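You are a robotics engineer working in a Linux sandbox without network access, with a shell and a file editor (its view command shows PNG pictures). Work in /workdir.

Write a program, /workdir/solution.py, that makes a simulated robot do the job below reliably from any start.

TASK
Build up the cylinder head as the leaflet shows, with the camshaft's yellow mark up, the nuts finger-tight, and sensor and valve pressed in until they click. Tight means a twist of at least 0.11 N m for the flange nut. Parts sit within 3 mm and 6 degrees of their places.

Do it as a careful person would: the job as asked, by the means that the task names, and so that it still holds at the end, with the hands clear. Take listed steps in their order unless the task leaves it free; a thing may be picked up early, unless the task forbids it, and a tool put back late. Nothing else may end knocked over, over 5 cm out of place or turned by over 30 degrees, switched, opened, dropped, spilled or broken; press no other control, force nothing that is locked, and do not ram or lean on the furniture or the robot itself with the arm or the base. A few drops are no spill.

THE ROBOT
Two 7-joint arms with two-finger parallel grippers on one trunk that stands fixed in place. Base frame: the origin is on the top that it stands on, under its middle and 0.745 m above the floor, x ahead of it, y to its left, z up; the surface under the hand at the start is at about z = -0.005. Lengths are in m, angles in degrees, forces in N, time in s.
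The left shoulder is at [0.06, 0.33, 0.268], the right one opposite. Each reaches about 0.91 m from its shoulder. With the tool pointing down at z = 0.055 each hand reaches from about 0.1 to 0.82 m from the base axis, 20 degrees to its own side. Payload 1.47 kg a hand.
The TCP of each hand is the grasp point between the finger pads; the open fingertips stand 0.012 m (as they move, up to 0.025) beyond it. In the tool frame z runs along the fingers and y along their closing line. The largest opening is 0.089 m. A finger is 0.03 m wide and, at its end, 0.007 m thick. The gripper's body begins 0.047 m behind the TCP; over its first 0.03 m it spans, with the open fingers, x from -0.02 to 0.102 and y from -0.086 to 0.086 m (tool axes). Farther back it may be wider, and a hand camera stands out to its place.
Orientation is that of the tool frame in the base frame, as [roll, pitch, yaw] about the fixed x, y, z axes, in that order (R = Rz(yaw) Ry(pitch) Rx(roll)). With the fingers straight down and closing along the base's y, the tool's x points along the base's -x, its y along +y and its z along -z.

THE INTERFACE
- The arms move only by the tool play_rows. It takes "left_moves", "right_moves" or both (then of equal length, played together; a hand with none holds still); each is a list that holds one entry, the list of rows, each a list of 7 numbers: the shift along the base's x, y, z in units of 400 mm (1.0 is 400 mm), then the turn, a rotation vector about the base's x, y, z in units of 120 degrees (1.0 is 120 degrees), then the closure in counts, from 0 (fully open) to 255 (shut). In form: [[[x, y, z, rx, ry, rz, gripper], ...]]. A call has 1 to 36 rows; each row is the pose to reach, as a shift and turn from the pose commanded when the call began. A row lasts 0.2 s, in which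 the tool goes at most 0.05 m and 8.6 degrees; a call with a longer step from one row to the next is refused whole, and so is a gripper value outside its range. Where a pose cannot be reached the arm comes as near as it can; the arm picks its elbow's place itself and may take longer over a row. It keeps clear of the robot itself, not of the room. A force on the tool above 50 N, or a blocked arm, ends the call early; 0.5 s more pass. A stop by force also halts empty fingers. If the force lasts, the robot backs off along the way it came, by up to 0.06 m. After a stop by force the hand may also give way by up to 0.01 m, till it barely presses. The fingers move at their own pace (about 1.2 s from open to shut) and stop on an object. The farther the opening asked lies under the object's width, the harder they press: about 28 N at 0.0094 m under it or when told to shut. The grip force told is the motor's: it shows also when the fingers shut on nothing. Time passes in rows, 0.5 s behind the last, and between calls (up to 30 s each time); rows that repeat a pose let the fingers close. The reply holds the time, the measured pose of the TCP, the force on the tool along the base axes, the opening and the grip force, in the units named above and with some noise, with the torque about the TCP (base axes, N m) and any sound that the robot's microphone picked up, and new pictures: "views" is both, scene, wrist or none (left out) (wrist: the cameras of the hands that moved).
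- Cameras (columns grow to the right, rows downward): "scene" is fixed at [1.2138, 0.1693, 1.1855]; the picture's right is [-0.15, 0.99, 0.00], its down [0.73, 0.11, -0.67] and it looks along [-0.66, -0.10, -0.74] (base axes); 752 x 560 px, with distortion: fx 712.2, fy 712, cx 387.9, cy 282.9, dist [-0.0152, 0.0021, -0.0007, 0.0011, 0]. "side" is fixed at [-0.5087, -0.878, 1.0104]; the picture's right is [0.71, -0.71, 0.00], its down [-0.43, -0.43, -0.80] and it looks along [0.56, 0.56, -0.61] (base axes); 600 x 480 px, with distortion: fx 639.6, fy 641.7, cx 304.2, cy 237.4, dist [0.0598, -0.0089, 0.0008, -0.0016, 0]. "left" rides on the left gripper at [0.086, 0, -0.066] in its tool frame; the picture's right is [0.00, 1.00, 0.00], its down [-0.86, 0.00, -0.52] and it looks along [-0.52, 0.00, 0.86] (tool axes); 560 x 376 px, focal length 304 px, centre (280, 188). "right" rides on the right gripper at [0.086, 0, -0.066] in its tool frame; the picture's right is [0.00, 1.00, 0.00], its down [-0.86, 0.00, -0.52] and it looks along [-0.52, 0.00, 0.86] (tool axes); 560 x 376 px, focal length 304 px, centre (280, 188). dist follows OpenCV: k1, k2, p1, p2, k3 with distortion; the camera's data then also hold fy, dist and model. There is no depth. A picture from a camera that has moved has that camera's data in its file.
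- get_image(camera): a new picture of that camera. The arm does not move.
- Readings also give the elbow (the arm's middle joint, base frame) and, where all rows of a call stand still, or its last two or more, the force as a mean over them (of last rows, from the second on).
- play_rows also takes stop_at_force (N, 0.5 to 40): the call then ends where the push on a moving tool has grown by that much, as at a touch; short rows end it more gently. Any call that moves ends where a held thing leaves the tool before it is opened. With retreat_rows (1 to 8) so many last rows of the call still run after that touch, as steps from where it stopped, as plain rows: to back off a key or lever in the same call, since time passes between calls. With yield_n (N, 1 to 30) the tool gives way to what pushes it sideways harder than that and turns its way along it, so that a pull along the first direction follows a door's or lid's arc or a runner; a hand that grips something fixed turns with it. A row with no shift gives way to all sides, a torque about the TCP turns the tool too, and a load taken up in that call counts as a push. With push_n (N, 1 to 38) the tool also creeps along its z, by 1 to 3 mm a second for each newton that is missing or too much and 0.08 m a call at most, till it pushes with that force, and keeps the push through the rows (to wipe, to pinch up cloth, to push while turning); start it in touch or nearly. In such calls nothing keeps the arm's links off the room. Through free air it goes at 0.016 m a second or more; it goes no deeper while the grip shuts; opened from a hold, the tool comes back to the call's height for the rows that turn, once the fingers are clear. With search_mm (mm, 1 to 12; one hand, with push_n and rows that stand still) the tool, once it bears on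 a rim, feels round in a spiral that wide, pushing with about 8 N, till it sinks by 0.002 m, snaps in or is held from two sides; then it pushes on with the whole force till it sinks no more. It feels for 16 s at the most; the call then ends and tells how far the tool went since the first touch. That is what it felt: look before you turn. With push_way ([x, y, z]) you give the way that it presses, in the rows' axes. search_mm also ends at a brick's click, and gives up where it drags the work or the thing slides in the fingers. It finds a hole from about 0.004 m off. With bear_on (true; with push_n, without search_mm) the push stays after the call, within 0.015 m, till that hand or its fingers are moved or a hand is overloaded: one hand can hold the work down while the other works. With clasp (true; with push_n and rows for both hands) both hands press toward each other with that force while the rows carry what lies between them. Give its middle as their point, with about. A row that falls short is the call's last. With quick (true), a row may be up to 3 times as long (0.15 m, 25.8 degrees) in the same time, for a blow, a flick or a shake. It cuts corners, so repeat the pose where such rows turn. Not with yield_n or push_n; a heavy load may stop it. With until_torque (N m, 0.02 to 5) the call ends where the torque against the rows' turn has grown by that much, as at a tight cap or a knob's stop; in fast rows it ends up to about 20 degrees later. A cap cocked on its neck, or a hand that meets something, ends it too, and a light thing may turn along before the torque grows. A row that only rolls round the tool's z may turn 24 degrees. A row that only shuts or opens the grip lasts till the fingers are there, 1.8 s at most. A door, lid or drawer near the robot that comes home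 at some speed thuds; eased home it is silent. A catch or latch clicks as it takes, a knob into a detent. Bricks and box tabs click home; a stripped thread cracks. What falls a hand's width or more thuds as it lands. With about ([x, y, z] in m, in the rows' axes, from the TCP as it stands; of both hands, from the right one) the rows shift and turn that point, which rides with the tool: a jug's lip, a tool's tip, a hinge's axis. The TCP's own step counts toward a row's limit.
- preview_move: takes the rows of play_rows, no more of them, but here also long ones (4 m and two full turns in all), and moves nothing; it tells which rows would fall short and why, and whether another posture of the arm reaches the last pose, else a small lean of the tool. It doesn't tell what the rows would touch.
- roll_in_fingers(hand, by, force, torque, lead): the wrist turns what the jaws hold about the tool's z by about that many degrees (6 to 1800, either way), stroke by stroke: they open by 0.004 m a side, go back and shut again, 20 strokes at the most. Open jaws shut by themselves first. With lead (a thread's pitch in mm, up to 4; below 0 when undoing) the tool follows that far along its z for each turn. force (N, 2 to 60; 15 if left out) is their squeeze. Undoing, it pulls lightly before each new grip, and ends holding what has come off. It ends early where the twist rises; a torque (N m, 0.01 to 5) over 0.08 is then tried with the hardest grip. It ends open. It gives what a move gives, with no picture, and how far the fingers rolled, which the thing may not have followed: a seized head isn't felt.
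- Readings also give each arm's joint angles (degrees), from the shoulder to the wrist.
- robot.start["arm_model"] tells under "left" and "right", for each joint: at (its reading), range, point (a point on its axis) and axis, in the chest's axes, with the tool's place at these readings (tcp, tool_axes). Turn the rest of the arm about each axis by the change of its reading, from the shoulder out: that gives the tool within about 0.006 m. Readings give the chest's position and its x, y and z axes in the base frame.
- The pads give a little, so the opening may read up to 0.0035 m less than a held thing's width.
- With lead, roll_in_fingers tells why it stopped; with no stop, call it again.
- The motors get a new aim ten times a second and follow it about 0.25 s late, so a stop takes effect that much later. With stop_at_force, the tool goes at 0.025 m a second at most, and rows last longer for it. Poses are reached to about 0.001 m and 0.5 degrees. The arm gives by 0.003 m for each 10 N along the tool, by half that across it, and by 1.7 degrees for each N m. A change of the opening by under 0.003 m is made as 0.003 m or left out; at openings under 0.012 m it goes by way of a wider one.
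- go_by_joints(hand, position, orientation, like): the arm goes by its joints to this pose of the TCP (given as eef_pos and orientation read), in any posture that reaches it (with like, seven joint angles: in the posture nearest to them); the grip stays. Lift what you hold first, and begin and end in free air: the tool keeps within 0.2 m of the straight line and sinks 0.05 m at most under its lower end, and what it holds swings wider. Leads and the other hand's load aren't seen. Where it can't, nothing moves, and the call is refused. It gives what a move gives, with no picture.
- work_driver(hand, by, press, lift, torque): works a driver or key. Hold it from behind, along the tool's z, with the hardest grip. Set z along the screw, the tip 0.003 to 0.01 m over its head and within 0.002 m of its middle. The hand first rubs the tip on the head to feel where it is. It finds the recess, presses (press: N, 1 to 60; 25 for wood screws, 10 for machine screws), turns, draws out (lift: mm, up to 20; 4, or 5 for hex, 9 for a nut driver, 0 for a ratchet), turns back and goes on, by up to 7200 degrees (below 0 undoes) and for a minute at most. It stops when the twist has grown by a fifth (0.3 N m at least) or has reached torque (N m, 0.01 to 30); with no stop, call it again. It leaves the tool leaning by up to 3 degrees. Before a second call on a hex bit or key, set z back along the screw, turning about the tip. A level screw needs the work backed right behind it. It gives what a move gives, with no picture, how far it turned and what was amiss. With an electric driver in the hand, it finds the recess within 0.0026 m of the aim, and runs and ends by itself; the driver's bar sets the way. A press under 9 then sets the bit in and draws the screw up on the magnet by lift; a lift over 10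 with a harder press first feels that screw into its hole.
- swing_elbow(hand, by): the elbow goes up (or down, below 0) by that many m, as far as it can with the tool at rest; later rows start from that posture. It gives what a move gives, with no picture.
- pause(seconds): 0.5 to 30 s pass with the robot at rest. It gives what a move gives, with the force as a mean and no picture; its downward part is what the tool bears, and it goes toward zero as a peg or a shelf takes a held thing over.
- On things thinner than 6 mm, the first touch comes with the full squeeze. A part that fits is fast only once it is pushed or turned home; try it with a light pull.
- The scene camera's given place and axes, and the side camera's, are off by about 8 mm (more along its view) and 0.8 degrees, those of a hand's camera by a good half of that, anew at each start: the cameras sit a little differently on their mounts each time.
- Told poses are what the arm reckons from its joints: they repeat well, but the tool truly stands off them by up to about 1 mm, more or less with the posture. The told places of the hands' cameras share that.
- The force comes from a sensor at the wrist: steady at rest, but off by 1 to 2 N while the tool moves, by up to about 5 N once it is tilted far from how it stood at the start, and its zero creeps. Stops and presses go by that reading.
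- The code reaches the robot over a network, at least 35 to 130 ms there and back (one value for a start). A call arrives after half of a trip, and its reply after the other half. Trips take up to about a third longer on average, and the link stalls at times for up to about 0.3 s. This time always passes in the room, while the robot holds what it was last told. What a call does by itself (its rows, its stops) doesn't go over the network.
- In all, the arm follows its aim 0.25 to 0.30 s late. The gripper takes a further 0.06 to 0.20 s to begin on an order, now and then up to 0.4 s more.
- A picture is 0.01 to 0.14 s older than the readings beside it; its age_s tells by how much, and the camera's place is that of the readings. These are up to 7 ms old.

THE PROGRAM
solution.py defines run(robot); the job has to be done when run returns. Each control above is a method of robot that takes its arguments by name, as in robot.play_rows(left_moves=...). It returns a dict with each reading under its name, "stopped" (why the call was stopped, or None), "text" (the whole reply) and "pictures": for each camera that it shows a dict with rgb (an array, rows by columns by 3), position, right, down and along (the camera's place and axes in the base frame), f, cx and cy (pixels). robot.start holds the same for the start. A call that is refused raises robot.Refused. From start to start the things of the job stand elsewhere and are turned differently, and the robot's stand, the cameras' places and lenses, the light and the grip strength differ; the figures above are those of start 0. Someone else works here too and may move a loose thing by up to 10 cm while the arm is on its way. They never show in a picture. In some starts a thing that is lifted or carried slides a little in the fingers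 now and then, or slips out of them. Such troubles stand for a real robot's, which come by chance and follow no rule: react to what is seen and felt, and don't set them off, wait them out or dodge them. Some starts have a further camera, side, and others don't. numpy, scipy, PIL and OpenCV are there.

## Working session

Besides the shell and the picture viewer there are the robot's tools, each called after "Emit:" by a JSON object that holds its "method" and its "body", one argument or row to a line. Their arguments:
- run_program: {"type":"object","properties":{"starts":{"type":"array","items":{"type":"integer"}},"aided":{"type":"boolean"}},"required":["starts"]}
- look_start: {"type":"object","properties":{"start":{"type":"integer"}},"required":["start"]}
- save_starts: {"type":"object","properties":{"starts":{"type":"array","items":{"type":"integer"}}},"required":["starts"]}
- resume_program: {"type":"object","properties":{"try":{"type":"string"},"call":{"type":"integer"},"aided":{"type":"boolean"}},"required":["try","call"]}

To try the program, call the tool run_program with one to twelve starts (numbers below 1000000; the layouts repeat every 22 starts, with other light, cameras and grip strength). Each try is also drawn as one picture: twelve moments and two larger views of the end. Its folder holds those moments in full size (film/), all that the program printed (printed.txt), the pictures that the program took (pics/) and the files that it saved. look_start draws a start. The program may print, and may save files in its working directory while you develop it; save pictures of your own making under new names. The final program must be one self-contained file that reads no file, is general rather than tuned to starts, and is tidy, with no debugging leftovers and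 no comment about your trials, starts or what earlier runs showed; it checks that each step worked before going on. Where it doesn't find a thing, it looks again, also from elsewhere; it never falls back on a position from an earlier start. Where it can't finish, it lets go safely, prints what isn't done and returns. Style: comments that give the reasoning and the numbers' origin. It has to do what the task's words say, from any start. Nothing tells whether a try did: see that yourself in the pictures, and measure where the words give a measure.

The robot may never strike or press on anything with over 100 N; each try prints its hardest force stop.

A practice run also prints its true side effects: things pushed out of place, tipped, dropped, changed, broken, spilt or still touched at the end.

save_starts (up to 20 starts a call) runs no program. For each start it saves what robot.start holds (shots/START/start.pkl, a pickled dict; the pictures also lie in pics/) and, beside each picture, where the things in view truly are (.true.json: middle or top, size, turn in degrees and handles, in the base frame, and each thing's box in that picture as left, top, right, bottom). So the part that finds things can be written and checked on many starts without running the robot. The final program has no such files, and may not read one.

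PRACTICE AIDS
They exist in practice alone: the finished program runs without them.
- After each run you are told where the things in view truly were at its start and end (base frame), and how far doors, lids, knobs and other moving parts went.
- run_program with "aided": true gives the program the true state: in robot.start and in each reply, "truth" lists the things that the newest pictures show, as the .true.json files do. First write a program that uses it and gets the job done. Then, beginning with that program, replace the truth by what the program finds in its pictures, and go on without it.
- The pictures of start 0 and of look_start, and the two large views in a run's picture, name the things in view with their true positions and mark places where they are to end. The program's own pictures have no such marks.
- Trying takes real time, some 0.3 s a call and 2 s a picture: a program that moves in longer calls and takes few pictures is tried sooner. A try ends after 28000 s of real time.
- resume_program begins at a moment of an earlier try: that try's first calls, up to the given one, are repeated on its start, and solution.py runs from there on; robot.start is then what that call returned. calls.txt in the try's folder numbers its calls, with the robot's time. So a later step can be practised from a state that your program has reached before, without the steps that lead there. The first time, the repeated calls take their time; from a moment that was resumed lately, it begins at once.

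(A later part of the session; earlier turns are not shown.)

```bash
cd /workdir && sed -n 1,420p src/70_job.py
```

```text
# ---------------------------------------------------------------------------- the job

HOVER = 0.075

# The leaflet's steps: each kind of part, and where its origin comes to lie in the head's frame.
LEAFLET = ([(INLET, (0, y, 12.5)) for y in INLET_BORES]
           + [(EXHAUST, (0, y, 12.5)) for y in EXHAUST_BORES]
           + [(CAMSHAFT, (0, 0, 41.5))]
           + [(CAP, (0, y, 55)) for y in BEARINGS]
           + [(NUT, (x, y, 74)) for x, y in STUDS]
           + [(VALVE, (*VALVE_BOSS, 29.1)), (SENSOR, (*SENSOR_BOSS, 35.3))])
# How far above its place a part meets the rim or stud, and how far it is at most once past it.
ENTRY = {INLET: (14.5, 7), EXHAUST: (14.5, 7), CAMSHAFT: (15, 3.5), CAP: (36, 6), NUT: (10, 9.2),
         SENSOR: (17.4, 15), VALVE: (18, 15.5)}


class Job:
    """The bench as far as it is known, and the work on it."""

    def __init__(self, robot):
        left, right = self.hands = Hand(robot, 'left'), Hand(robot, 'right')
        left.other, right.other = right, left
        self.at_work = None
        self.head, self.seats, self.loose, self.fitted = None, [], [], []
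        self.mistaken, self.barred, self.picked_at = [], [], None
        # Until the bench has been seen, anything up to the height of a bottle may stand anywhere.
        self.room = Room(0, np.full(BENCH.shape, 0.27))
        self.chance = np.random.default_rng(0)
        self.setbacks = 0

    # ---- what is where

    @property
    def floor(self):
        return self.head.at[2] - DECK * MM

    def things(self, without=None):
        return [thing for thing in (self.head, FEET, *self.loose, *self.fitted) if thing is not without]

    def map_room(self, without=None):
        """room has all that may be in the way; firm leaves out low clutter, whose outline is vague."""
        self.room = Room(self.floor, self.floor + self.clutter, self.things(without))
        self.firm = Room(self.floor, self.floor + self.clutter * self.tall, self.things(without))

    def beware(self):
        """What has gone missing may lie on top of the head, and the camshaft may stick out from it."""
        over_head = Thing(Shape([(box(250, 350), 0, 125)]), self.head.T)
        self.room = Room(self.floor, self.floor + self.clutter, [*self.things(), over_head])

    def missing(self):
        return (Counter(seat.shape for seat in self.seats)
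                - Counter(part.shape for part in self.loose + self.fitted))

    def use(self, hand):
        if self.at_work is hand.other:
            self.park(hand.other)
        self.at_work = hand

    def park(self, hand):
        hand.travel(hand.outstretched(70 * hand.arm.outward, 0.30), self.room)
        hand.resting, self.at_work = hand.joints, None

    def tour(self, hand, poses):
        """Pictures from those of the poses that the hand can get to."""
        self.use(hand)
        hand.open(0)
        views = []
        for T in poses:
            with contextlib.suppress(Failed):
                hand.travel(T, self.room)
                views.append(hand.look())
        return views

    def overview(self, hand):
        """Round the arm's own foot, then straight down on its half of the bench."""
        side, foot = hand.arm.outward, hand.arm.shoulder * [1, 1, 0]
        spots = np.array([(12, 6, 0), (24, 8, 0), (58, 10, 0), (38, 33, 0), (62, 33, 0), (58, 56, 0),
                          (34, 56, 0)]) * [0.01, 0.01 * side, 0]
        return self.tour(hand, [looking_at(foot + placed(spin(UP, yaw), 0.09 * X), 0.47, yaw, 0)
                                for yaw in side * np.array([80, 15, -45])]
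                         + [looking_at(spot, 0.46, heading(spot - foot), 31) for spot in spots])

    def round_the_head(self, hand):
        """Down along the head's walls, then at its deck from unlike angles, to calibrate on."""
        side = hand.arm.outward
        return self.tour(hand, [
            self.head.T @ looking_at((x, side * y, -0.01), 0.21, side * yaw, tilt)
            for x, y, yaw, tilt in ((0.06, 0.09, 0, 10), (0, 0.17, 80, 5), (-0.06, 0.09, -170, 10),
                                    (0, 0.09, -90, 0), (0, 0.09, -20, -15), (0, 0.09, 50, 55))])

    def survey(self):
        """Looks over the whole bench for the parts that are still to be fitted."""
        views = [view for hand in self.hands for view in self.overview(hand)]
        first = self.head is None
        if first:
            head = find_head(views)
            if (calibrate(views, head, (0.014, 0.005, 0.003)) < 1).sum() < 20:
                raise Failed('the cylinder head was not found')
            self.head = head
            self.map_clutter(views)
        views += [view for hand in self.hands[::-1] for view in self.round_the_head(hand)]
        if first:
            calibrate(views, head, (0.004, 0.002))
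            lying = spin(UP, 180) @ spin(X, 90)
            self.seats = [Thing(kind, head.T @ pose(np.multiply(place, MM))
                                @ (lying if kind is CAMSHAFT else pose())) for kind, place in LEAFLET]
        self.loose, self.mistaken = [], self.mistaken[:-1]
        self.map_clutter(views)
        self.spot_parts(views, (-0.04, -0.74), (0.78, 0.78))

    def map_clutter(self, views):
        learn_colours(views, self.head)
        self.clutter, self.bench = carve(views, self.head, self.floor)
        self.clutter[grown(BENCH.cover([c for part in self.fitted for c in part.clouds()]), 10)] = 0
        # Glossy things lose up to 10 mm of their outline to the bench that they mirror.
        high = self.clutter * (self.clutter > 0.09)
        self.clutter = np.maximum(self.clutter, cv2.dilate(high, disc(4)))
        self.tall = grown(high > 0, 12)
        self.map_room()

    def spot_parts(self, views, low, high):
        """Adds to the loose parts those missing ones that the views show, the most evident first."""
        fixtures, wanted = [self.head, STAND, *self.fitted], self.missing()
        deck, *others = [cloud for thing in self.things() for cloud in thing.clouds()]
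        deck, taken = BENCH.cover([deck]), BENCH.cover(others)
        levels = [(self.floor, deck | ~self.bench | (self.tall & (self.clutter > 0.045)))]
        guesses = []
        for z, off_level in levels + [(self.head.at[2], ~deck)] * (self.picked_at is not None):
            if wanted[CAMSHAFT]:
                guesses += [(100 * share, shaft) for share, shaft in
                            guess_camshaft(views, Grid(cell=0.003), z, fixtures) if share > 0.35]
            guesses += guess_parts(wanted, views, Grid(low, high), z, fixtures, taken | off_level)
        found = np.zeros(BENCH.shape, bool)
        for evidence, part in sorted(guesses, key=lambda guess: -guess[0]):
            cells = BENCH.cover(part.clouds())
            if (evidence > 0.2 and self.missing()[part.shape] and found[cells].mean() < 0.25
                    and not any(part.is_like(other) for other in self.mistaken)):
                self.loose.append(part)
                found |= cells
        self.clutter[grown(found, 5) & (self.clutter < 0.09)] = 0
        self.map_room()

    def search(self, place):
        """Looks for a part that went missing near a place."""
        self.beware()
        hand = min(self.hands, key=lambda hand: length(hand.arm.shoulder - place))
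        spots = place * [1, 1, 0] + level(ring(0.09, corners=4), 0)
        views = self.tour(hand, [looking_at(spot, 0.36, heading(spot - hand.arm.shoulder), 20)
                                 for spot in spots])
        self.spot_parts(views, place[:2] - 0.25, place[:2] + 0.25)

    # ---- choosing how to reach

    def crowding(self, option):
        """The cost of how near the hand comes to things; infinite where it would meet one."""
        shell = skin(round(option.opening, 3), 0.004)
        points = placed(option.T, shell)
        # Only the fingers may come really close.
        firm = self.firm.from_things(points) - 0.003 * (shell[:, 2] < -0.02)
        barred = any(length((T - option.T)[:3, 3]) < 0.015 and abs(T[:, 1] @ option.T[:, 1]) > 0.93
                     for T in self.barred)
        if barred or firm.min() < 0.5 * MM or points[:, 2].min() < self.floor + 1.5 * MM:
            return np.inf
        return (3 * np.maximum(1 - firm / 0.006, 0)
                + np.maximum(1 - self.room.from_things(points) / 0.004, 0)).sum()

    def choices(self, options, hands):
        """Yields the hands and options that will do, best first, weighing no more than it must.

        After a setback, chance is mixed in, so that the same choice is not made over and over.
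        """
        def effort(hand, option):
            far = max(length((option.T[:3, 3] - hand.arm.shoulder)[:2]) - 0.5, 0)
            return (option.cost + 300 * far + 25 * (hand.other is self.at_work)
                    + self.chance.uniform(0, 40 * self.setbacks))

        queue = sorted((effort(hand, option), number, 'new', hand, option)
                       for number, (hand, option) in enumerate(itertools.product(hands, options)))
        while queue and queue[0][0] < np.inf:
            cost, number, stage, hand, option = heapq.heappop(queue)
            if stage == 'new':
                heapq.heappush(queue, (cost + self.crowding(option), number, 'clear', hand, option))
            elif stage == 'clear':
                down = hand.posture(option.T, self.room)
                if down and hand.posture(raised(option.T, 0.13), self.room, down[0]):
                    heapq.heappush(queue, (cost + down[1], number, 'in reach', hand, option))
            else:
                yield hand, option

    def way_into(self, seat, hand, load, width):
        """The best tool pose that has a load in its seat, or None."""
        turns = np.arange(-180, 180, 180 if seat.shape is CAP else 15)
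        tools = [seat.T @ spin(UP, angle) @ inverse(load) for angle in turns]
        # Where the hand cannot lean enough to get the mark up, it gets it as near as it can.
        options = [Option(T, width + 0.007, 20 * abs(angle) * (seat.shape is CAMSHAFT))
                   for T, angle in zip(tools, turns) if abs(T[2, 1]) < 0.75 and T[2, 2] < 0]
        return next((option.T for _, option in self.choices(options, [hand])), None)

    def way_to_fit(self, parts, seat):
        """A part, hand and grasp that get a part straight into the seat, or None."""
        for part in parts:
            self.map_room(without=part)
            for hand, grasp in itertools.islice(self.choices(fitting_grasps(part), self.hands), 12):
                if self.way_into(seat, hand, inverse(grasp.T) @ part.T, grasp.width) is not None:
                    return part, hand, grasp
        return None

    def free_spots(self, hand, seat):
        """Places on the bench with room around them, in easy reach and near the seat, best first."""
        spots = np.mgrid[0.19:0.6:0.04, -0.56:0.57:0.04, 0:1].reshape(3, -1).T + self.floor * UP
        spots = spots[~grown(~self.bench, 35)[BENCH.index(spots)]]
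        own, other = (length((spots - each.arm.shoulder)[:, :2]) for each in (hand, hand.other))
        costs = (100 * length(spots - seat.at) - 3000 * self.room.from_things(spots)
                 + 200 * abs(own - 0.4) + 1000 * np.maximum(0.3 - np.minimum(own, other), 0))
        return spots[costs.argsort()[:20]]

    def ways_down(self, part, hand, grasp, seat, turn_over):
        """Yields tool poses that lay a part down on a free spot, once it is held by a grasp."""
        opening, tools = grasp.width + 0.012, []
        held = placed(inverse(grasp.T) @ part.T, part.shape.corners[::5])
        for lie in ways_to_lie(part, grasp.T, turn_over):
            T = lie @ inverse(part.T) @ grasp.T
            # Where the fingers reach the bench first, the part falls the last few mm.
            fall = max(0.002 - placed(T, skin(round(opening, 3), 0.004))[:, 2].min(), 0)
            if fall < (0.012 if part.shape is NUT else 0.005):
                tools += [spin(UP, yaw) @ raised(T, fall) for yaw in range(0, 360, 30)]
        for spot in self.free_spots(hand, seat) if tools else ():
            options = [Option(T, opening) for T in pose(spot) @ np.array(tools)
                       if self.room.from_things(placed(T, held)).min() > 0.02
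                       and distance_to(placed(T, held), *TRUNK).min() > 0.09
                       and self.bench[BENCH.index(placed(T, held))].all()]
            for _, option in itertools.islice(self.choices(options, [hand]), 3):
                yield option.T

    # ---- handling

    def hover(self, hand, T):
        """Brings the hand over a pose, in the posture that it will need down there."""
        self.map_room()
        self.use(hand)
        if length((hand.T - T)[:2, 3]) > 0.003 or degrees_apart(hand.T, T) > 3:
            down = hand.posture(T, self.firm)
            hand.travel(raised(T, HOVER), self.room, down and down[0])

    def reach_down(self, hand, T):
        if hand.lower(T, 0.005) > 0.002:
            hand.move(raised(hand.T, HOVER))
            raise Failed('something is in the way of the hand')
        hand.move(T)

    def pick(self, part, hand, grasp):
        """Looks at a part from close by, grips it as it then lies, and lifts it."""
        hand.open(grasp.opening)
        self.hover(hand, grasp.T)
        self.reach_down(hand, raised(grasp.T, HOVER))
        grip = inverse(part.T) @ grasp.T
        if recognise(part, [hand.look()], self.things(part)) < 0.36:
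            self.forget(part, f'the {part.shape.name} is not where it was seen')
        T = part.T @ grip
        self.map_room(without=part)
        if degrees_apart(T, grasp.T) > 45 or self.crowding(grasp._replace(T=T)) == np.inf:
            raise Failed(f'the {part.shape.name} lies otherwise than it seemed')
        hand.move(raised(T, HOVER))
        # Should the fingers come down on something, this grasp is not tried again.
        self.barred.append(T)
        self.reach_down(hand, T)
        self.barred.pop()
        hand.open(0)
        if part.shape is CAMSHAFT and grasp.width > 0.03:
            self.square_up(hand, T, part)
        if not -0.003 < hand.gap - grasp.width < (0.002 if is_round(part) else 0.005):
            self.let_go(hand, grasp.opening)
            self.forget(part, f'the fingers did not meet the {part.shape.name} as expected')
        self.loose.remove(part)
        hand.load, self.picked_at = Thing(part.shape, inverse(grip)), hand.T
        hand.move(raised(hand.T, 0.04), 0.012)
        self.check_load(hand)

    def forget(self, part, why):
        self.loose.remove(part)
        self.mistaken.append(part)
        raise Lost(why, part.at)

    def square_up(self, hand, T, shaft):
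        """Rolls the grip about the camshaft until both lobes bear.

        The jaws then close to 30.4 mm; each degree off, to either side, adds 0.18 mm.
        """
        angle, way = 0, 1
        for _ in range(5):
            gap = hand.gap
            if not 0.03055 < gap < 0.035:
                break
            angle += way * min((gap - 0.0303) / (0.18 * MM), 7)
            hand.open(0.038)
            hand.move(shaft.T @ spin(UP, angle) @ inverse(shaft.T) @ T)
            hand.open(0)
            way *= 1 if hand.gap < gap else -1

    def check_load(self, hand):
        """A slide of 3 mm is made up for by feel, and so is a turn that moves the ends by as much."""
        part, (x, y, z) = hand.held, hand.T[:3, :3].T
        twists = np.r_[np.c_[[3 * x, y, 3 * z], np.zeros((3, 3))] * MM,
                       freedom(turns=[(y, 2 if part.shape is CAMSHAFT else 5)])]
        if fit(part, [hand.look()], twists)[0] < 0.33:
            raise Failed(f'the {part.shape.name} has shifted in the fingers')

    def let_go(self, hand, opening):
        hand.open(opening)
        hand.move(raised(hand.T, HOVER), 0.015)

    def lay_down(self, hand, T):
        self.hover(hand, T)
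        hand.lower(raised(T, 0.006), 0.005)
        if hand.lower(T, 0.002) > 0.015:
            hand.move(raised(hand.T, HOVER))
            raise Failed('the place to lay the part down is not free')
        self.loose.insert(0, Thing(hand.load.shape, T @ hand.load.T))
        self.let_go(hand, hand.gap + 0.008)

    def shift(self, parts, seat):
        """Moves one of the parts to where it can be taken better, turning it over if need be."""
        for turn_over, part in itertools.product((True, False), parts):
            if turn_over and lies_right(part):
                continue
            self.map_room(without=part)
            for hand, grasp in self.choices(handling_grasps(part, heading(self.head.T[:, 0])), self.hands):
                best = None
                for T in self.ways_down(part, hand, grasp, seat, turn_over):
                    good = self.way_to_fit([Thing(part.shape, T @ inverse(grasp.T) @ part.T)], seat)
                    best = T if good or best is None else best
                    if good:
                        break
                if best is not None:
                    self.pick(part, hand, grasp)
                    return self.lay_down(hand, best)
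        raise Failed(f'no {seat.shape.name} can be gripped')

    def fetch(self, seat):
        """Takes a part for the seat in hand, and returns that hand."""
        if not any(part.shape is seat.shape for part in self.loose):
            self.beware()
            self.survey()
        for _ in range(5):
            parts = [part for part in self.loose if part.shape is seat.shape]
            if not parts:
                raise Failed(f'no {seat.shape.name} was found')
            way = self.way_to_fit(parts, seat)
            if way:
                self.pick(*way)
                return way[1]
            self.shift(parts, seat)
        raise Failed(f'the {seat.shape.name} would not lie as it must')

    # ---- fitting

    def bring(self, seat, hand):
        """Takes the load to its seat and lowers it past the rim or onto the stud."""
        T = self.way_into(seat, hand, hand.load.T, hand.gap)
        if T is None:
            raise Failed('the place cannot be reached with this grip')
        self.hover(hand, T)
        self.check_load(hand)
        rim, past = np.multiply(ENTRY[seat.shape], MM)
        self.reach_down(hand, raised(T, rim + 0.007))
        if hand.lower(raised(T, -0.002), 0.002) - 0.002 > past:
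            felt = hand.feel(hand.T, push_n=7, search_mm=4, push_way=[0, 0, -1])
            # A nut sinks too little to tell by its height, but the stud's tip holds it all round.
            if (hand.T - T)[2, 3] > past + 0.002 * (seat.shape is NUT and 'two sides' in felt):
                hand.move(raised(hand.T, HOVER), 0.015)
                raise Failed(f'the {seat.shape.name} did not go in')
        return T

    def tighten(self, hand, T):
        hand.load, touched = None, hand.T
        for _ in range(5):
            # M8 has a lead of 1.25 mm; the torque is well over the 0.11 N m that is asked.
            hand.call('roll_in_fingers', hand=hand.side, by=1000, lead=1.25, torque=0.2)
            tight = 'rose to the torque' in hand.reply['text']
            if tight or (hand.T - T)[2, 3] < -0.003:
                break
        # From the stud's tip to the cap it is 8 mm.
        seated = tight and (touched - hand.T)[2, 3] > 0.005
        self.let_go(hand, hand.gap)
        if not seated:
            raise Lost('the nut did not run down tight', T[:3, 3])

    def click_home(self, seat):
        """Presses on a plug's top with shut fingers: in the grip it would slide before it clicks."""
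        top = seat.at + seat.shape.corners[:, 2].max() * UP
        options = [Option(pose(top) @ pointing_down(yaw, tilt) @ pose(-fingertip(0) * UP), 0, 9 * abs(tilt))
                   for yaw in range(0, 360, 15) for tilt in (0, 8, -8)]
        self.map_room(without=seat)
        hand, option = next(self.choices(options, self.hands), (None, None))
        if not hand:
            raise Failed(f'the top of the {seat.shape.name} cannot be reached')
        hand.open(0)
        self.hover(hand, option.T)
        self.reach_down(hand, raised(option.T, 0.020))
        hand.lower(raised(option.T, -0.005), 0.002)
        # A push fit takes up to 35 N. Until it clicks, it stands 3 mm proud.
        clicked = hand.press(41, (hand.T - option.T)[2, 3] + 0.005)
        above = (hand.T - option.T)[2, 3]
        hand.move(raised(hand.T, HOVER))
        if above < -0.004:
            self.fitted.remove(seat)
            raise Lost(f'the {seat.shape.name} is not in its boss', seat.at)
        if not clicked and above > 0.0015:
            raise Failed(f'the {seat.shape.name} did not click')

    def check_camshaft(self, seat):
        """Looks at the sprocket's inner face, where the yellow mark runs from the shaft to the teeth."""
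        poses = [self.head.T @ looking_at((0, 0.17, 0.05), 0.16, yaw, -5) for yaw in (-90, -60, -120)]
        views = next(filter(None, (self.tour(self.hands[0], [T]) for T in poses)), None)
        if not views:
            raise Failed('the yellow mark cannot be looked at')
        shaft, angles = Thing(CAMSHAFT, seat.T), np.arange(-60, 61)
        share = fit(shaft, views, freedom(0.005), self.things(seat))[0]
        face = placed(shaft.T @ spin(UP, angles), np.array([(0, r, 194) for r in range(19, 24)]) * MM)
        yellow = (views[0].sample(views[0].project(face)) - views[0].camera.grey)[..., 2].mean(1) > 0.5
```

```bash
cd /workdir && sed -n 420,500p src/70_job.py; cat dev/wrap.py dev/build.sh dev/plan.py dev/ed.py
```

```text
        yellow = (views[0].sample(views[0].project(face)) - views[0].camera.grey)[..., 2].mean(1) > 0.5
        off = np.median(angles[yellow]) if yellow.any() else 0
        if share < 0.36 or length(shaft.at - seat.at) > 0.003 or not yellow.any() or abs(off) > 5:
            self.fitted.remove(seat)
            self.loose.append(Thing(CAMSHAFT, shaft.T @ spin(UP, off)))
            raise Failed('the camshaft does not lie in its bearings with the mark up')

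    def put_back(self):
        """Lays down what a failed attempt has left in a hand, so that it is gripped afresh."""
        for hand in self.hands:
            if hand.load:
                self.map_room()
                part, grasp = Thing(hand.load.shape, self.picked_at @ hand.load.T), self.picked_at
                spots = self.ways_down(part, hand, Option(grasp, 0, 0, hand.gap), part, False)
                unmoved = length((hand.T - grasp)[:2, 3]) < 0.003 and self.setbacks < 6
                self.lay_down(hand, grasp if unmoved else next(spots, grasp))

    def install(self, seat):
        self.put_back()
        if seat not in self.fitted:
            hand = self.fetch(seat)
            T = self.bring(seat, hand)
            if seat.shape is NUT:
                self.tighten(hand, T)
            else:
                # A plug stands by itself only once its sealing ring is in; the grip holds 25 N.
                hand.press(*((24, (hand.T - T)[2, 3] - 0.003) if seat.shape in PLUGS else (2, 0.002)))
                self.let_go(hand, hand.gap + 0.007)
            self.fitted.append(seat)
            self.map_room()
        if seat.shape in PLUGS:
            self.click_home(seat)
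        elif seat.shape is CAMSHAFT:
            self.check_camshaft(seat)

    def persist(self, step, *arguments, attempts=12):
        """Tries a step until it works; returns whether it did."""
        lost, self.barred = None, []
        for self.setbacks in range(attempts):
            try:
                if lost is not None:
                    self.search(lost)
                step(*arguments)
                return True
            except (Failed, self.hands[0].robot.Refused) as trouble:
                print(f'Setback: {trouble.args[0]}.')
                lost = trouble.args[1] if isinstance(trouble, Lost) else None
        return False

    def begin(self):
        for hand in self.hands:
            self.park(hand)
        self.survey()

    def finish(self):
        self.put_back()
        if self.at_work:
            self.park(self.at_work)


def run(robot):
    job, done = Job(robot), 0
    if job.persist(job.begin, attempts=3):
        # A later step would cover up an earlier one, so the work ends at the first that fails.
        while done < len(LEAFLET) and job.persist(job.install, job.seats[done]):
            done += 1
    job.persist(job.finish)
    left = Counter(kind.name for kind, _ in LEAFLET[done:])
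    print('Not done: ' + ', '.join(f'{count} x {name}' for name, count in left.items()) if left
          else 'The cylinder head is built up.')


# ---- dev wrapper
import json, pickle, time, traceback
KINDS={k.name:k for k in(INLET,EXHAUST,CAP,NUT,SENSOR,VALVE,CAMSHAFT)}
D={'n':0,'calls':0,'t':0,'job':None,'stack':[]}
def log(*a):
    with open('log.txt','a') as f: f.write(f"[{D['t']:.0f} c{D['calls']}] "+' '.join(str(x) for x in a)+'\n')
def mm(v): return (np.asarray(v)*1000).round(1).tolist()
def state(job):
    return dict(head=job.head.T,clutter=job.clutter,bench=job.bench,tall=job.tall,loose=[(p.shape.name,p.T) for p in job.loose],seats=[(p.shape.name,p.T) for p in job.seats],
      fitted=[job.seats.index(s) for s in job.fitted],cams=[h.camera.__dict__ for h in job.hands],resting=[h.resting for h in job.hands],at_work=job.at_work and job.at_work.side)
class Spy:
    def __init__(s,r): s._r=r; s.start=r.start; s.Refused=r.Refused
    def __getattr__(s,n):
        f=getattr(s._r,n)
        def g(**k):
            try: r=f(**k)
            except s.Refused as e: log('   refused',n,str(e)[:30],'from',D.get(k.get('hand')),'to',np.round(k.get('like',0)).tolist()); raise
            D['calls']+=1; D['t']=r.get('time',D['t'])
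            if n!='preview_move':
                h=k.get('hand') or ('left' if 'left_moves' in k else 'right')
                D[h]=np.round(r[h+'_joint angles']).tolist()
                if 'like' in k and abs(np.array(D[h])-k['like']).max()>15: log('   OTHER POSTURE',D[h],np.round(k['like']).tolist())
                extra={a:b for a,b in k.items() if a in('stop_at_force','push_n','search_mm','by')}
                heard=re.findall('heard:.*',r['text'])
                with open('moves.txt','a') as o: o.write(f"{D['calls']} {D['t']:.1f} {n} {h} {extra} p{mm(r[h+'_eef_pos'])} o{r[h+'_orientation']} F{r[h+'_ft_force']} M{r[h+'_torque']} g{r[h+'_finger_gap']} J{[int(x) for x in D[h]]} {r['stopped']} {heard}\n")
                if r['stopped'] or heard or n=='roll_in_fingers': log('  ',n,extra,'z',mm(r[h+'_eef_pos'][2]),'F',r[h+'_ft_force'],(r['stopped'] or ' '.join(re.findall('stopped:.*',r['text'])))[:70],*heard)
            return r
        return g
_look=Hand.look
def look(hand):
    v=_look(hand); c=hand.reply['pictures'][hand.side]; name=f"v{D['n']:03d}"; D['n']+=1; h=hand.side; job=D['job']
    cv2.imwrite(name+'.png',c['rgb'][:,:,::-1])
    d={k:np.asarray(x).tolist() for k,x in c.items() if k!='rgb'}
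    d.update({'hand':h,h+'_pos':hand.reply[h+'_eef_pos'],h+'_ori':hand.reply[h+'_orientation'],h+'_gap':hand.gap,'stack':D['stack'],'mount':hand.camera.mount.tolist(),
      'load':hand.load and (hand.load.shape.name,hand.load.T.tolist()),'fitted':len(job.fitted),'truth':hand.reply.get('truth'),'loose':[(p.shape.name,p.T.tolist()) for p in job.loose]})
    json.dump(d,open(name+'.json','w')); v.name=name
    return v
Hand.look=look
_fit=fit
def fit(thing,views,twists,others=()):
    T=thing.T; r=_fit(thing,views,twists,others)
    if 'spot_parts' not in D['stack'] and not D.get('quiet'): log('   fit',getattr(thing.shape,'name','head'),[v.name for v in views],'share %.2f px %d'%r,'moved',mm((thing.T-T)[:3,3]),'%.1f deg'%degrees_apart(T,thing.T))
    return r
_rec=recognise
def recognise(p,views,others):
    T=p.T; D['quiet']=1; r=_rec(p,views,others); D['quiet']=0
    log('   recognise',p.shape.name,views[0].name,'share %.2f'%r,'moved',mm((p.T-T)[:3,3]),'%.1f deg'%degrees_apart(T,p.T),'mark %.1f'%mark_angle(p) if p.shape is CAMSHAFT else ''); return r
def print(*a): log('PRINT',*a)
def trace(name,describe=None,after=None):
    f=getattr(Job,name,None)
    if not f: return
    def g(job,*a,**k):
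        D['job']=job; D['stack']=D['stack']+[name]
        if describe: log(name,describe(job,*a))
        try: r=f(job,*a,**k)
        except Failed as e:
            raise
        finally: D['stack']=D['stack'][:-1]
        if after: after(job,r,*a)
        return r
    setattr(Job,name,g)
def ypr(T): return f"yaw {heading(np.cross(UP,T[:3,1])):.0f} lean {np.degrees(np.arccos(min(1,-T[2,2])))*np.sign(T[2,0]+1e-6):.0f}"
def dump(job,*a): pickle.dump(state(job),open(f"state{len(job.fitted):02d}.pkl",'wb')); log('STATE',len(job.fitted),'cpu',round(time.process_time()))
trace('begin',None,dump); trace('install',lambda j,s:f'{s.shape.name} {mm(s.at)}',dump)
trace('survey',lambda j:''); trace('search',lambda j,p:mm(p)); trace('spot_parts',None,lambda j,r,*a:log('missing',{k.name:v for k,v in j.missing().items()},'odd',[(p.shape.name,mm(p.at),round(p.T[2,2],1)) for p in j.loose if not lies_right(p)]))
trace('pick',lambda j,p,h,g:f'{p.shape.name} {mm(p.at)} {h.side} {ypr(g.T)} w {mm(g.width)} open {mm(g.opening)}',lambda j,r,p,h,g:log('   gap',h.gap))
trace('lay_down',lambda j,h,T:f'{mm(T[:3,3])} {ypr(T)}')
trace('bring',None,lambda j,T,s,h:log('   brought',ypr(T),'off',mm((h.T-T)[:3,3]),'J',h.joints.round().tolist()))
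for _n in('check_load','tighten','click_home','check_camshaft','finish'): trace(_n)
def restore(robot,path):
    st=pickle.load(open('/workdir/runs/'+path,'rb')); n=int(re.search(r'start(\d+)',path)[1])
    if 'arm_model' not in robot.start:
        s0=pickle.load(open(f'/workdir/shots/{n%22}/start.pkl','rb')); robot.start={**s0,**robot.start}
    job=D['job']=Job(robot); job.head=Thing(HEAD,st['head']); job.clutter,job.bench,job.tall=st['clutter'],st['bench'],st['tall']
    job.loose=[Thing(KINDS[n],T) for n,T in st['loose']]; job.seats=[Thing(KINDS[n],T) for n,T in st['seats']]; job.fitted=[job.seats[k] for k in st['fitted']]
    for h,c,r in zip(job.hands,st['cams'],st['resting']):
        h.camera.__dict__.update(c); h.resting=r
        if h.side==st['at_work']: job.at_work=h
    job.map_room(); return job
_run=run
def watchdog():
    import os,sys,threading
    main=threading.get_ident()
    def watch():
        t0=time.time(); calls,cpu=-1,0
        while True:
            threading.Event().wait(5)
            if D['calls']!=calls: calls,cpu=D['calls'],time.process_time()
            if time.process_time()-cpu>400 or time.time()-t0>5400:
                log('WATCHDOG',''.join(traceback.format_stack(sys._current_frames()[main])[-8:])); os._exit(3)
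    threading.Thread(target=watch,daemon=True).start()
def run(robot):
    watchdog()
    try: _run(Spy(robot))
    except Exception: log(traceback.format_exc()); raise
    log('END cpu',round(time.process_time()))
#!/bin/sh
cd /workdir && cat src/[0-9]*.py dev/wrap.py $1 > solution.py && python -c "import solution" && wc -l solution.py
exec(open('dev/lib.py').read()); exec(open('dev/mock.py').read())
KINDS={k.name:k for k in(INLET,EXHAUST,CAP,NUT,SENSOR,VALVE,CAMSHAFT)}
class M2(Mock):
    width=0
    def play_rows(s,views=None,stop_at_force=None,push_n=None,search_mm=None,push_way=None,**k):
        r=Mock.play_rows(s,**k); h='left' if 'left_moves' in k else 'right'
        if r[h+'_finger_gap']<s.width: r[h+'_finger_gap']=s.width; s.held=True
        elif getattr(s,'held',0): s.width=0; s.held=False
        r['text']='heard: snap'; r['stopped']=None; return r
    def roll_in_fingers(s,hand,**k):
        s.r=dict(s.r); s.r['text']='rose to the torque'; s.r[hand+'_finger_gap']=.021; s.width=0; s.held=False; return s.r
def restore(s):
    st=pickle.load(open(f'dev/st/{s}.pkl','rb')); job=Job(M2(s)); job.head=Thing(HEAD,st['head'])
    job.clutter,job.bench,job.tall=st['clutter'],st['bench'],st['tall']
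    job.loose=[Thing(KINDS[n],T) for n,T in st['loose']]; job.seats=[Thing(KINDS[n],T) for n,T in st['seats']]
    job.map_room()
    for h in job.hands: job.park(h)
    return job
def ypr(T):
    z=T[:3,2]; return f'yaw {heading(np.cross(-UP,T[:3,1])*-1):.0f} lean {np.degrees(np.arccos(min(1,-z[2])))*np.sign(-T[2,0]+1e-6):.0f}'
real_fit=fit; Hand.look=lambda s:None
fit=lambda *a,**k:(1,100); Job.square_up=lambda *a:0; Job.check_camshaft=lambda *a:0; Job.tighten=lambda s,h,T:s.let_go(h,.02)
_pick,_lay,_bring=Job.pick,Job.lay_down,Job.bring
VERB=len(sys.argv)==2
def pick(s,part,hand,g):
    s.map_room(part); c=s.crowding(g)
    if VERB or c>60: print('  pick',part.shape.name,part.at.round(3),hand.side,ypr(g.T),'open+',round((g.opening-g.width)*1e3),'crowd',round(c))
    o=Hand.open
    def op(h,gap):
        if gap==0 and h is hand and length(h.T[:3,3]-g.T[:3,3])<.01: h.robot.width=g.width
        o(h,gap)
    Hand.open=op
    try:_pick(s,part,hand,g)
    finally: Hand.open=o
def lay(s,hand,T): print('  LAY',hand.load.shape.name,T[:3,3].round(3),ypr(T)); _lay(s,hand,T)
def bring(s,seat,hand):
    T=_bring(s,seat,hand)
    if VERB: print('  into',ypr(T),'crowd',round(s.crowding(Option(T,hand.gap+.007))),hand.joints.round(),'cpu',round(time.process_time()))
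    return T
Job.pick,Job.lay_down,Job.bring=pick,lay,bring
if __name__=='__main__':
  for s in map(int,sys.argv[1:]):
    t=time.process_time(); job=restore(s); print('layout',s)
    def nosurvey(): raise Failed('survey')
    job.survey=nosurvey
    for seat in job.seats:
        try: job.install(seat)
        except Failed as e:
            if 'boss' not in str(e): print('  FAILED',seat.shape.name,seat.at.round(3),e)
            for h in job.hands: h.open(.05)
            if seat not in job.fitted: job.fitted.append(seat)
    c=Counter(job.hands[0].robot.calls); print('  cpu',round(time.process_time()-t),dict(c),flush=True)
def load_state(path):
    st=pickle.load(open('/workdir/runs/'+path,'rb')); n=int(re.search(r'start(\d+)',path)[1])
    job=Job(M2(n%22)); job.head=Thing(HEAD,st['head']); job.clutter,job.bench,job.tall=st['clutter'],st['bench'],st['tall']
    job.loose=[Thing(KINDS[n],T) for n,T in st['loose']]; job.seats=[Thing(KINDS[n],T) for n,T in st['seats']]; job.fitted=[job.seats[k] for k in st['fitted']]
    for h,c in zip(job.hands,st['cams']): h.camera.__dict__.update(c)
    job.map_room()
    for h in job.hands: job.park(h)
    return job
def run_views(run,last=None):
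    job=load_state(run+'/state00.pkl'); cams={h.side:h.camera for h in job.hands}
    for f in sorted(glob.glob(f'/workdir/runs/{run}/v*.png')):
        d=json.load(open(f[:-4]+'.json'))
        if last is None or d['stack'][-1] in last:
            v=load_view(f,cams); v.d=d; yield job,v
def sub(f,a,b):
    import glob
    f=glob.glob(f'/workdir/src/{f}*.py')[0] if '/' not in f else f
    s=open(f).read(); assert s.count(a)==1,(f,a,s.count(a)); open(f,'w').write(s.replace(a,b))
def redef(f,name,new):
    import glob,re
    f=glob.glob(f'/workdir/src/{f}*.py')[0]; L=open(f).read().split('\n')
    i=[k for k,l in enumerate(L) if re.match(rf'\s*(def|class) {name}\b',l)]; assert len(i)==1,(name,i); i=i[0]
    ind=len(L[i])-len(L[i].lstrip()); j=i+1
    while j<len(L) and (not L[j].strip() or len(L[j])-len(L[j].lstrip())>ind): j+=1
    while not L[j-1].strip(): j-=1
    if not new:
        while j<len(L) and not L[j].strip(): j+=1
    open(f,'w').write('\n'.join(L[:i]+(new.strip('\n').split('\n') if new else [])+L[j:]))
```

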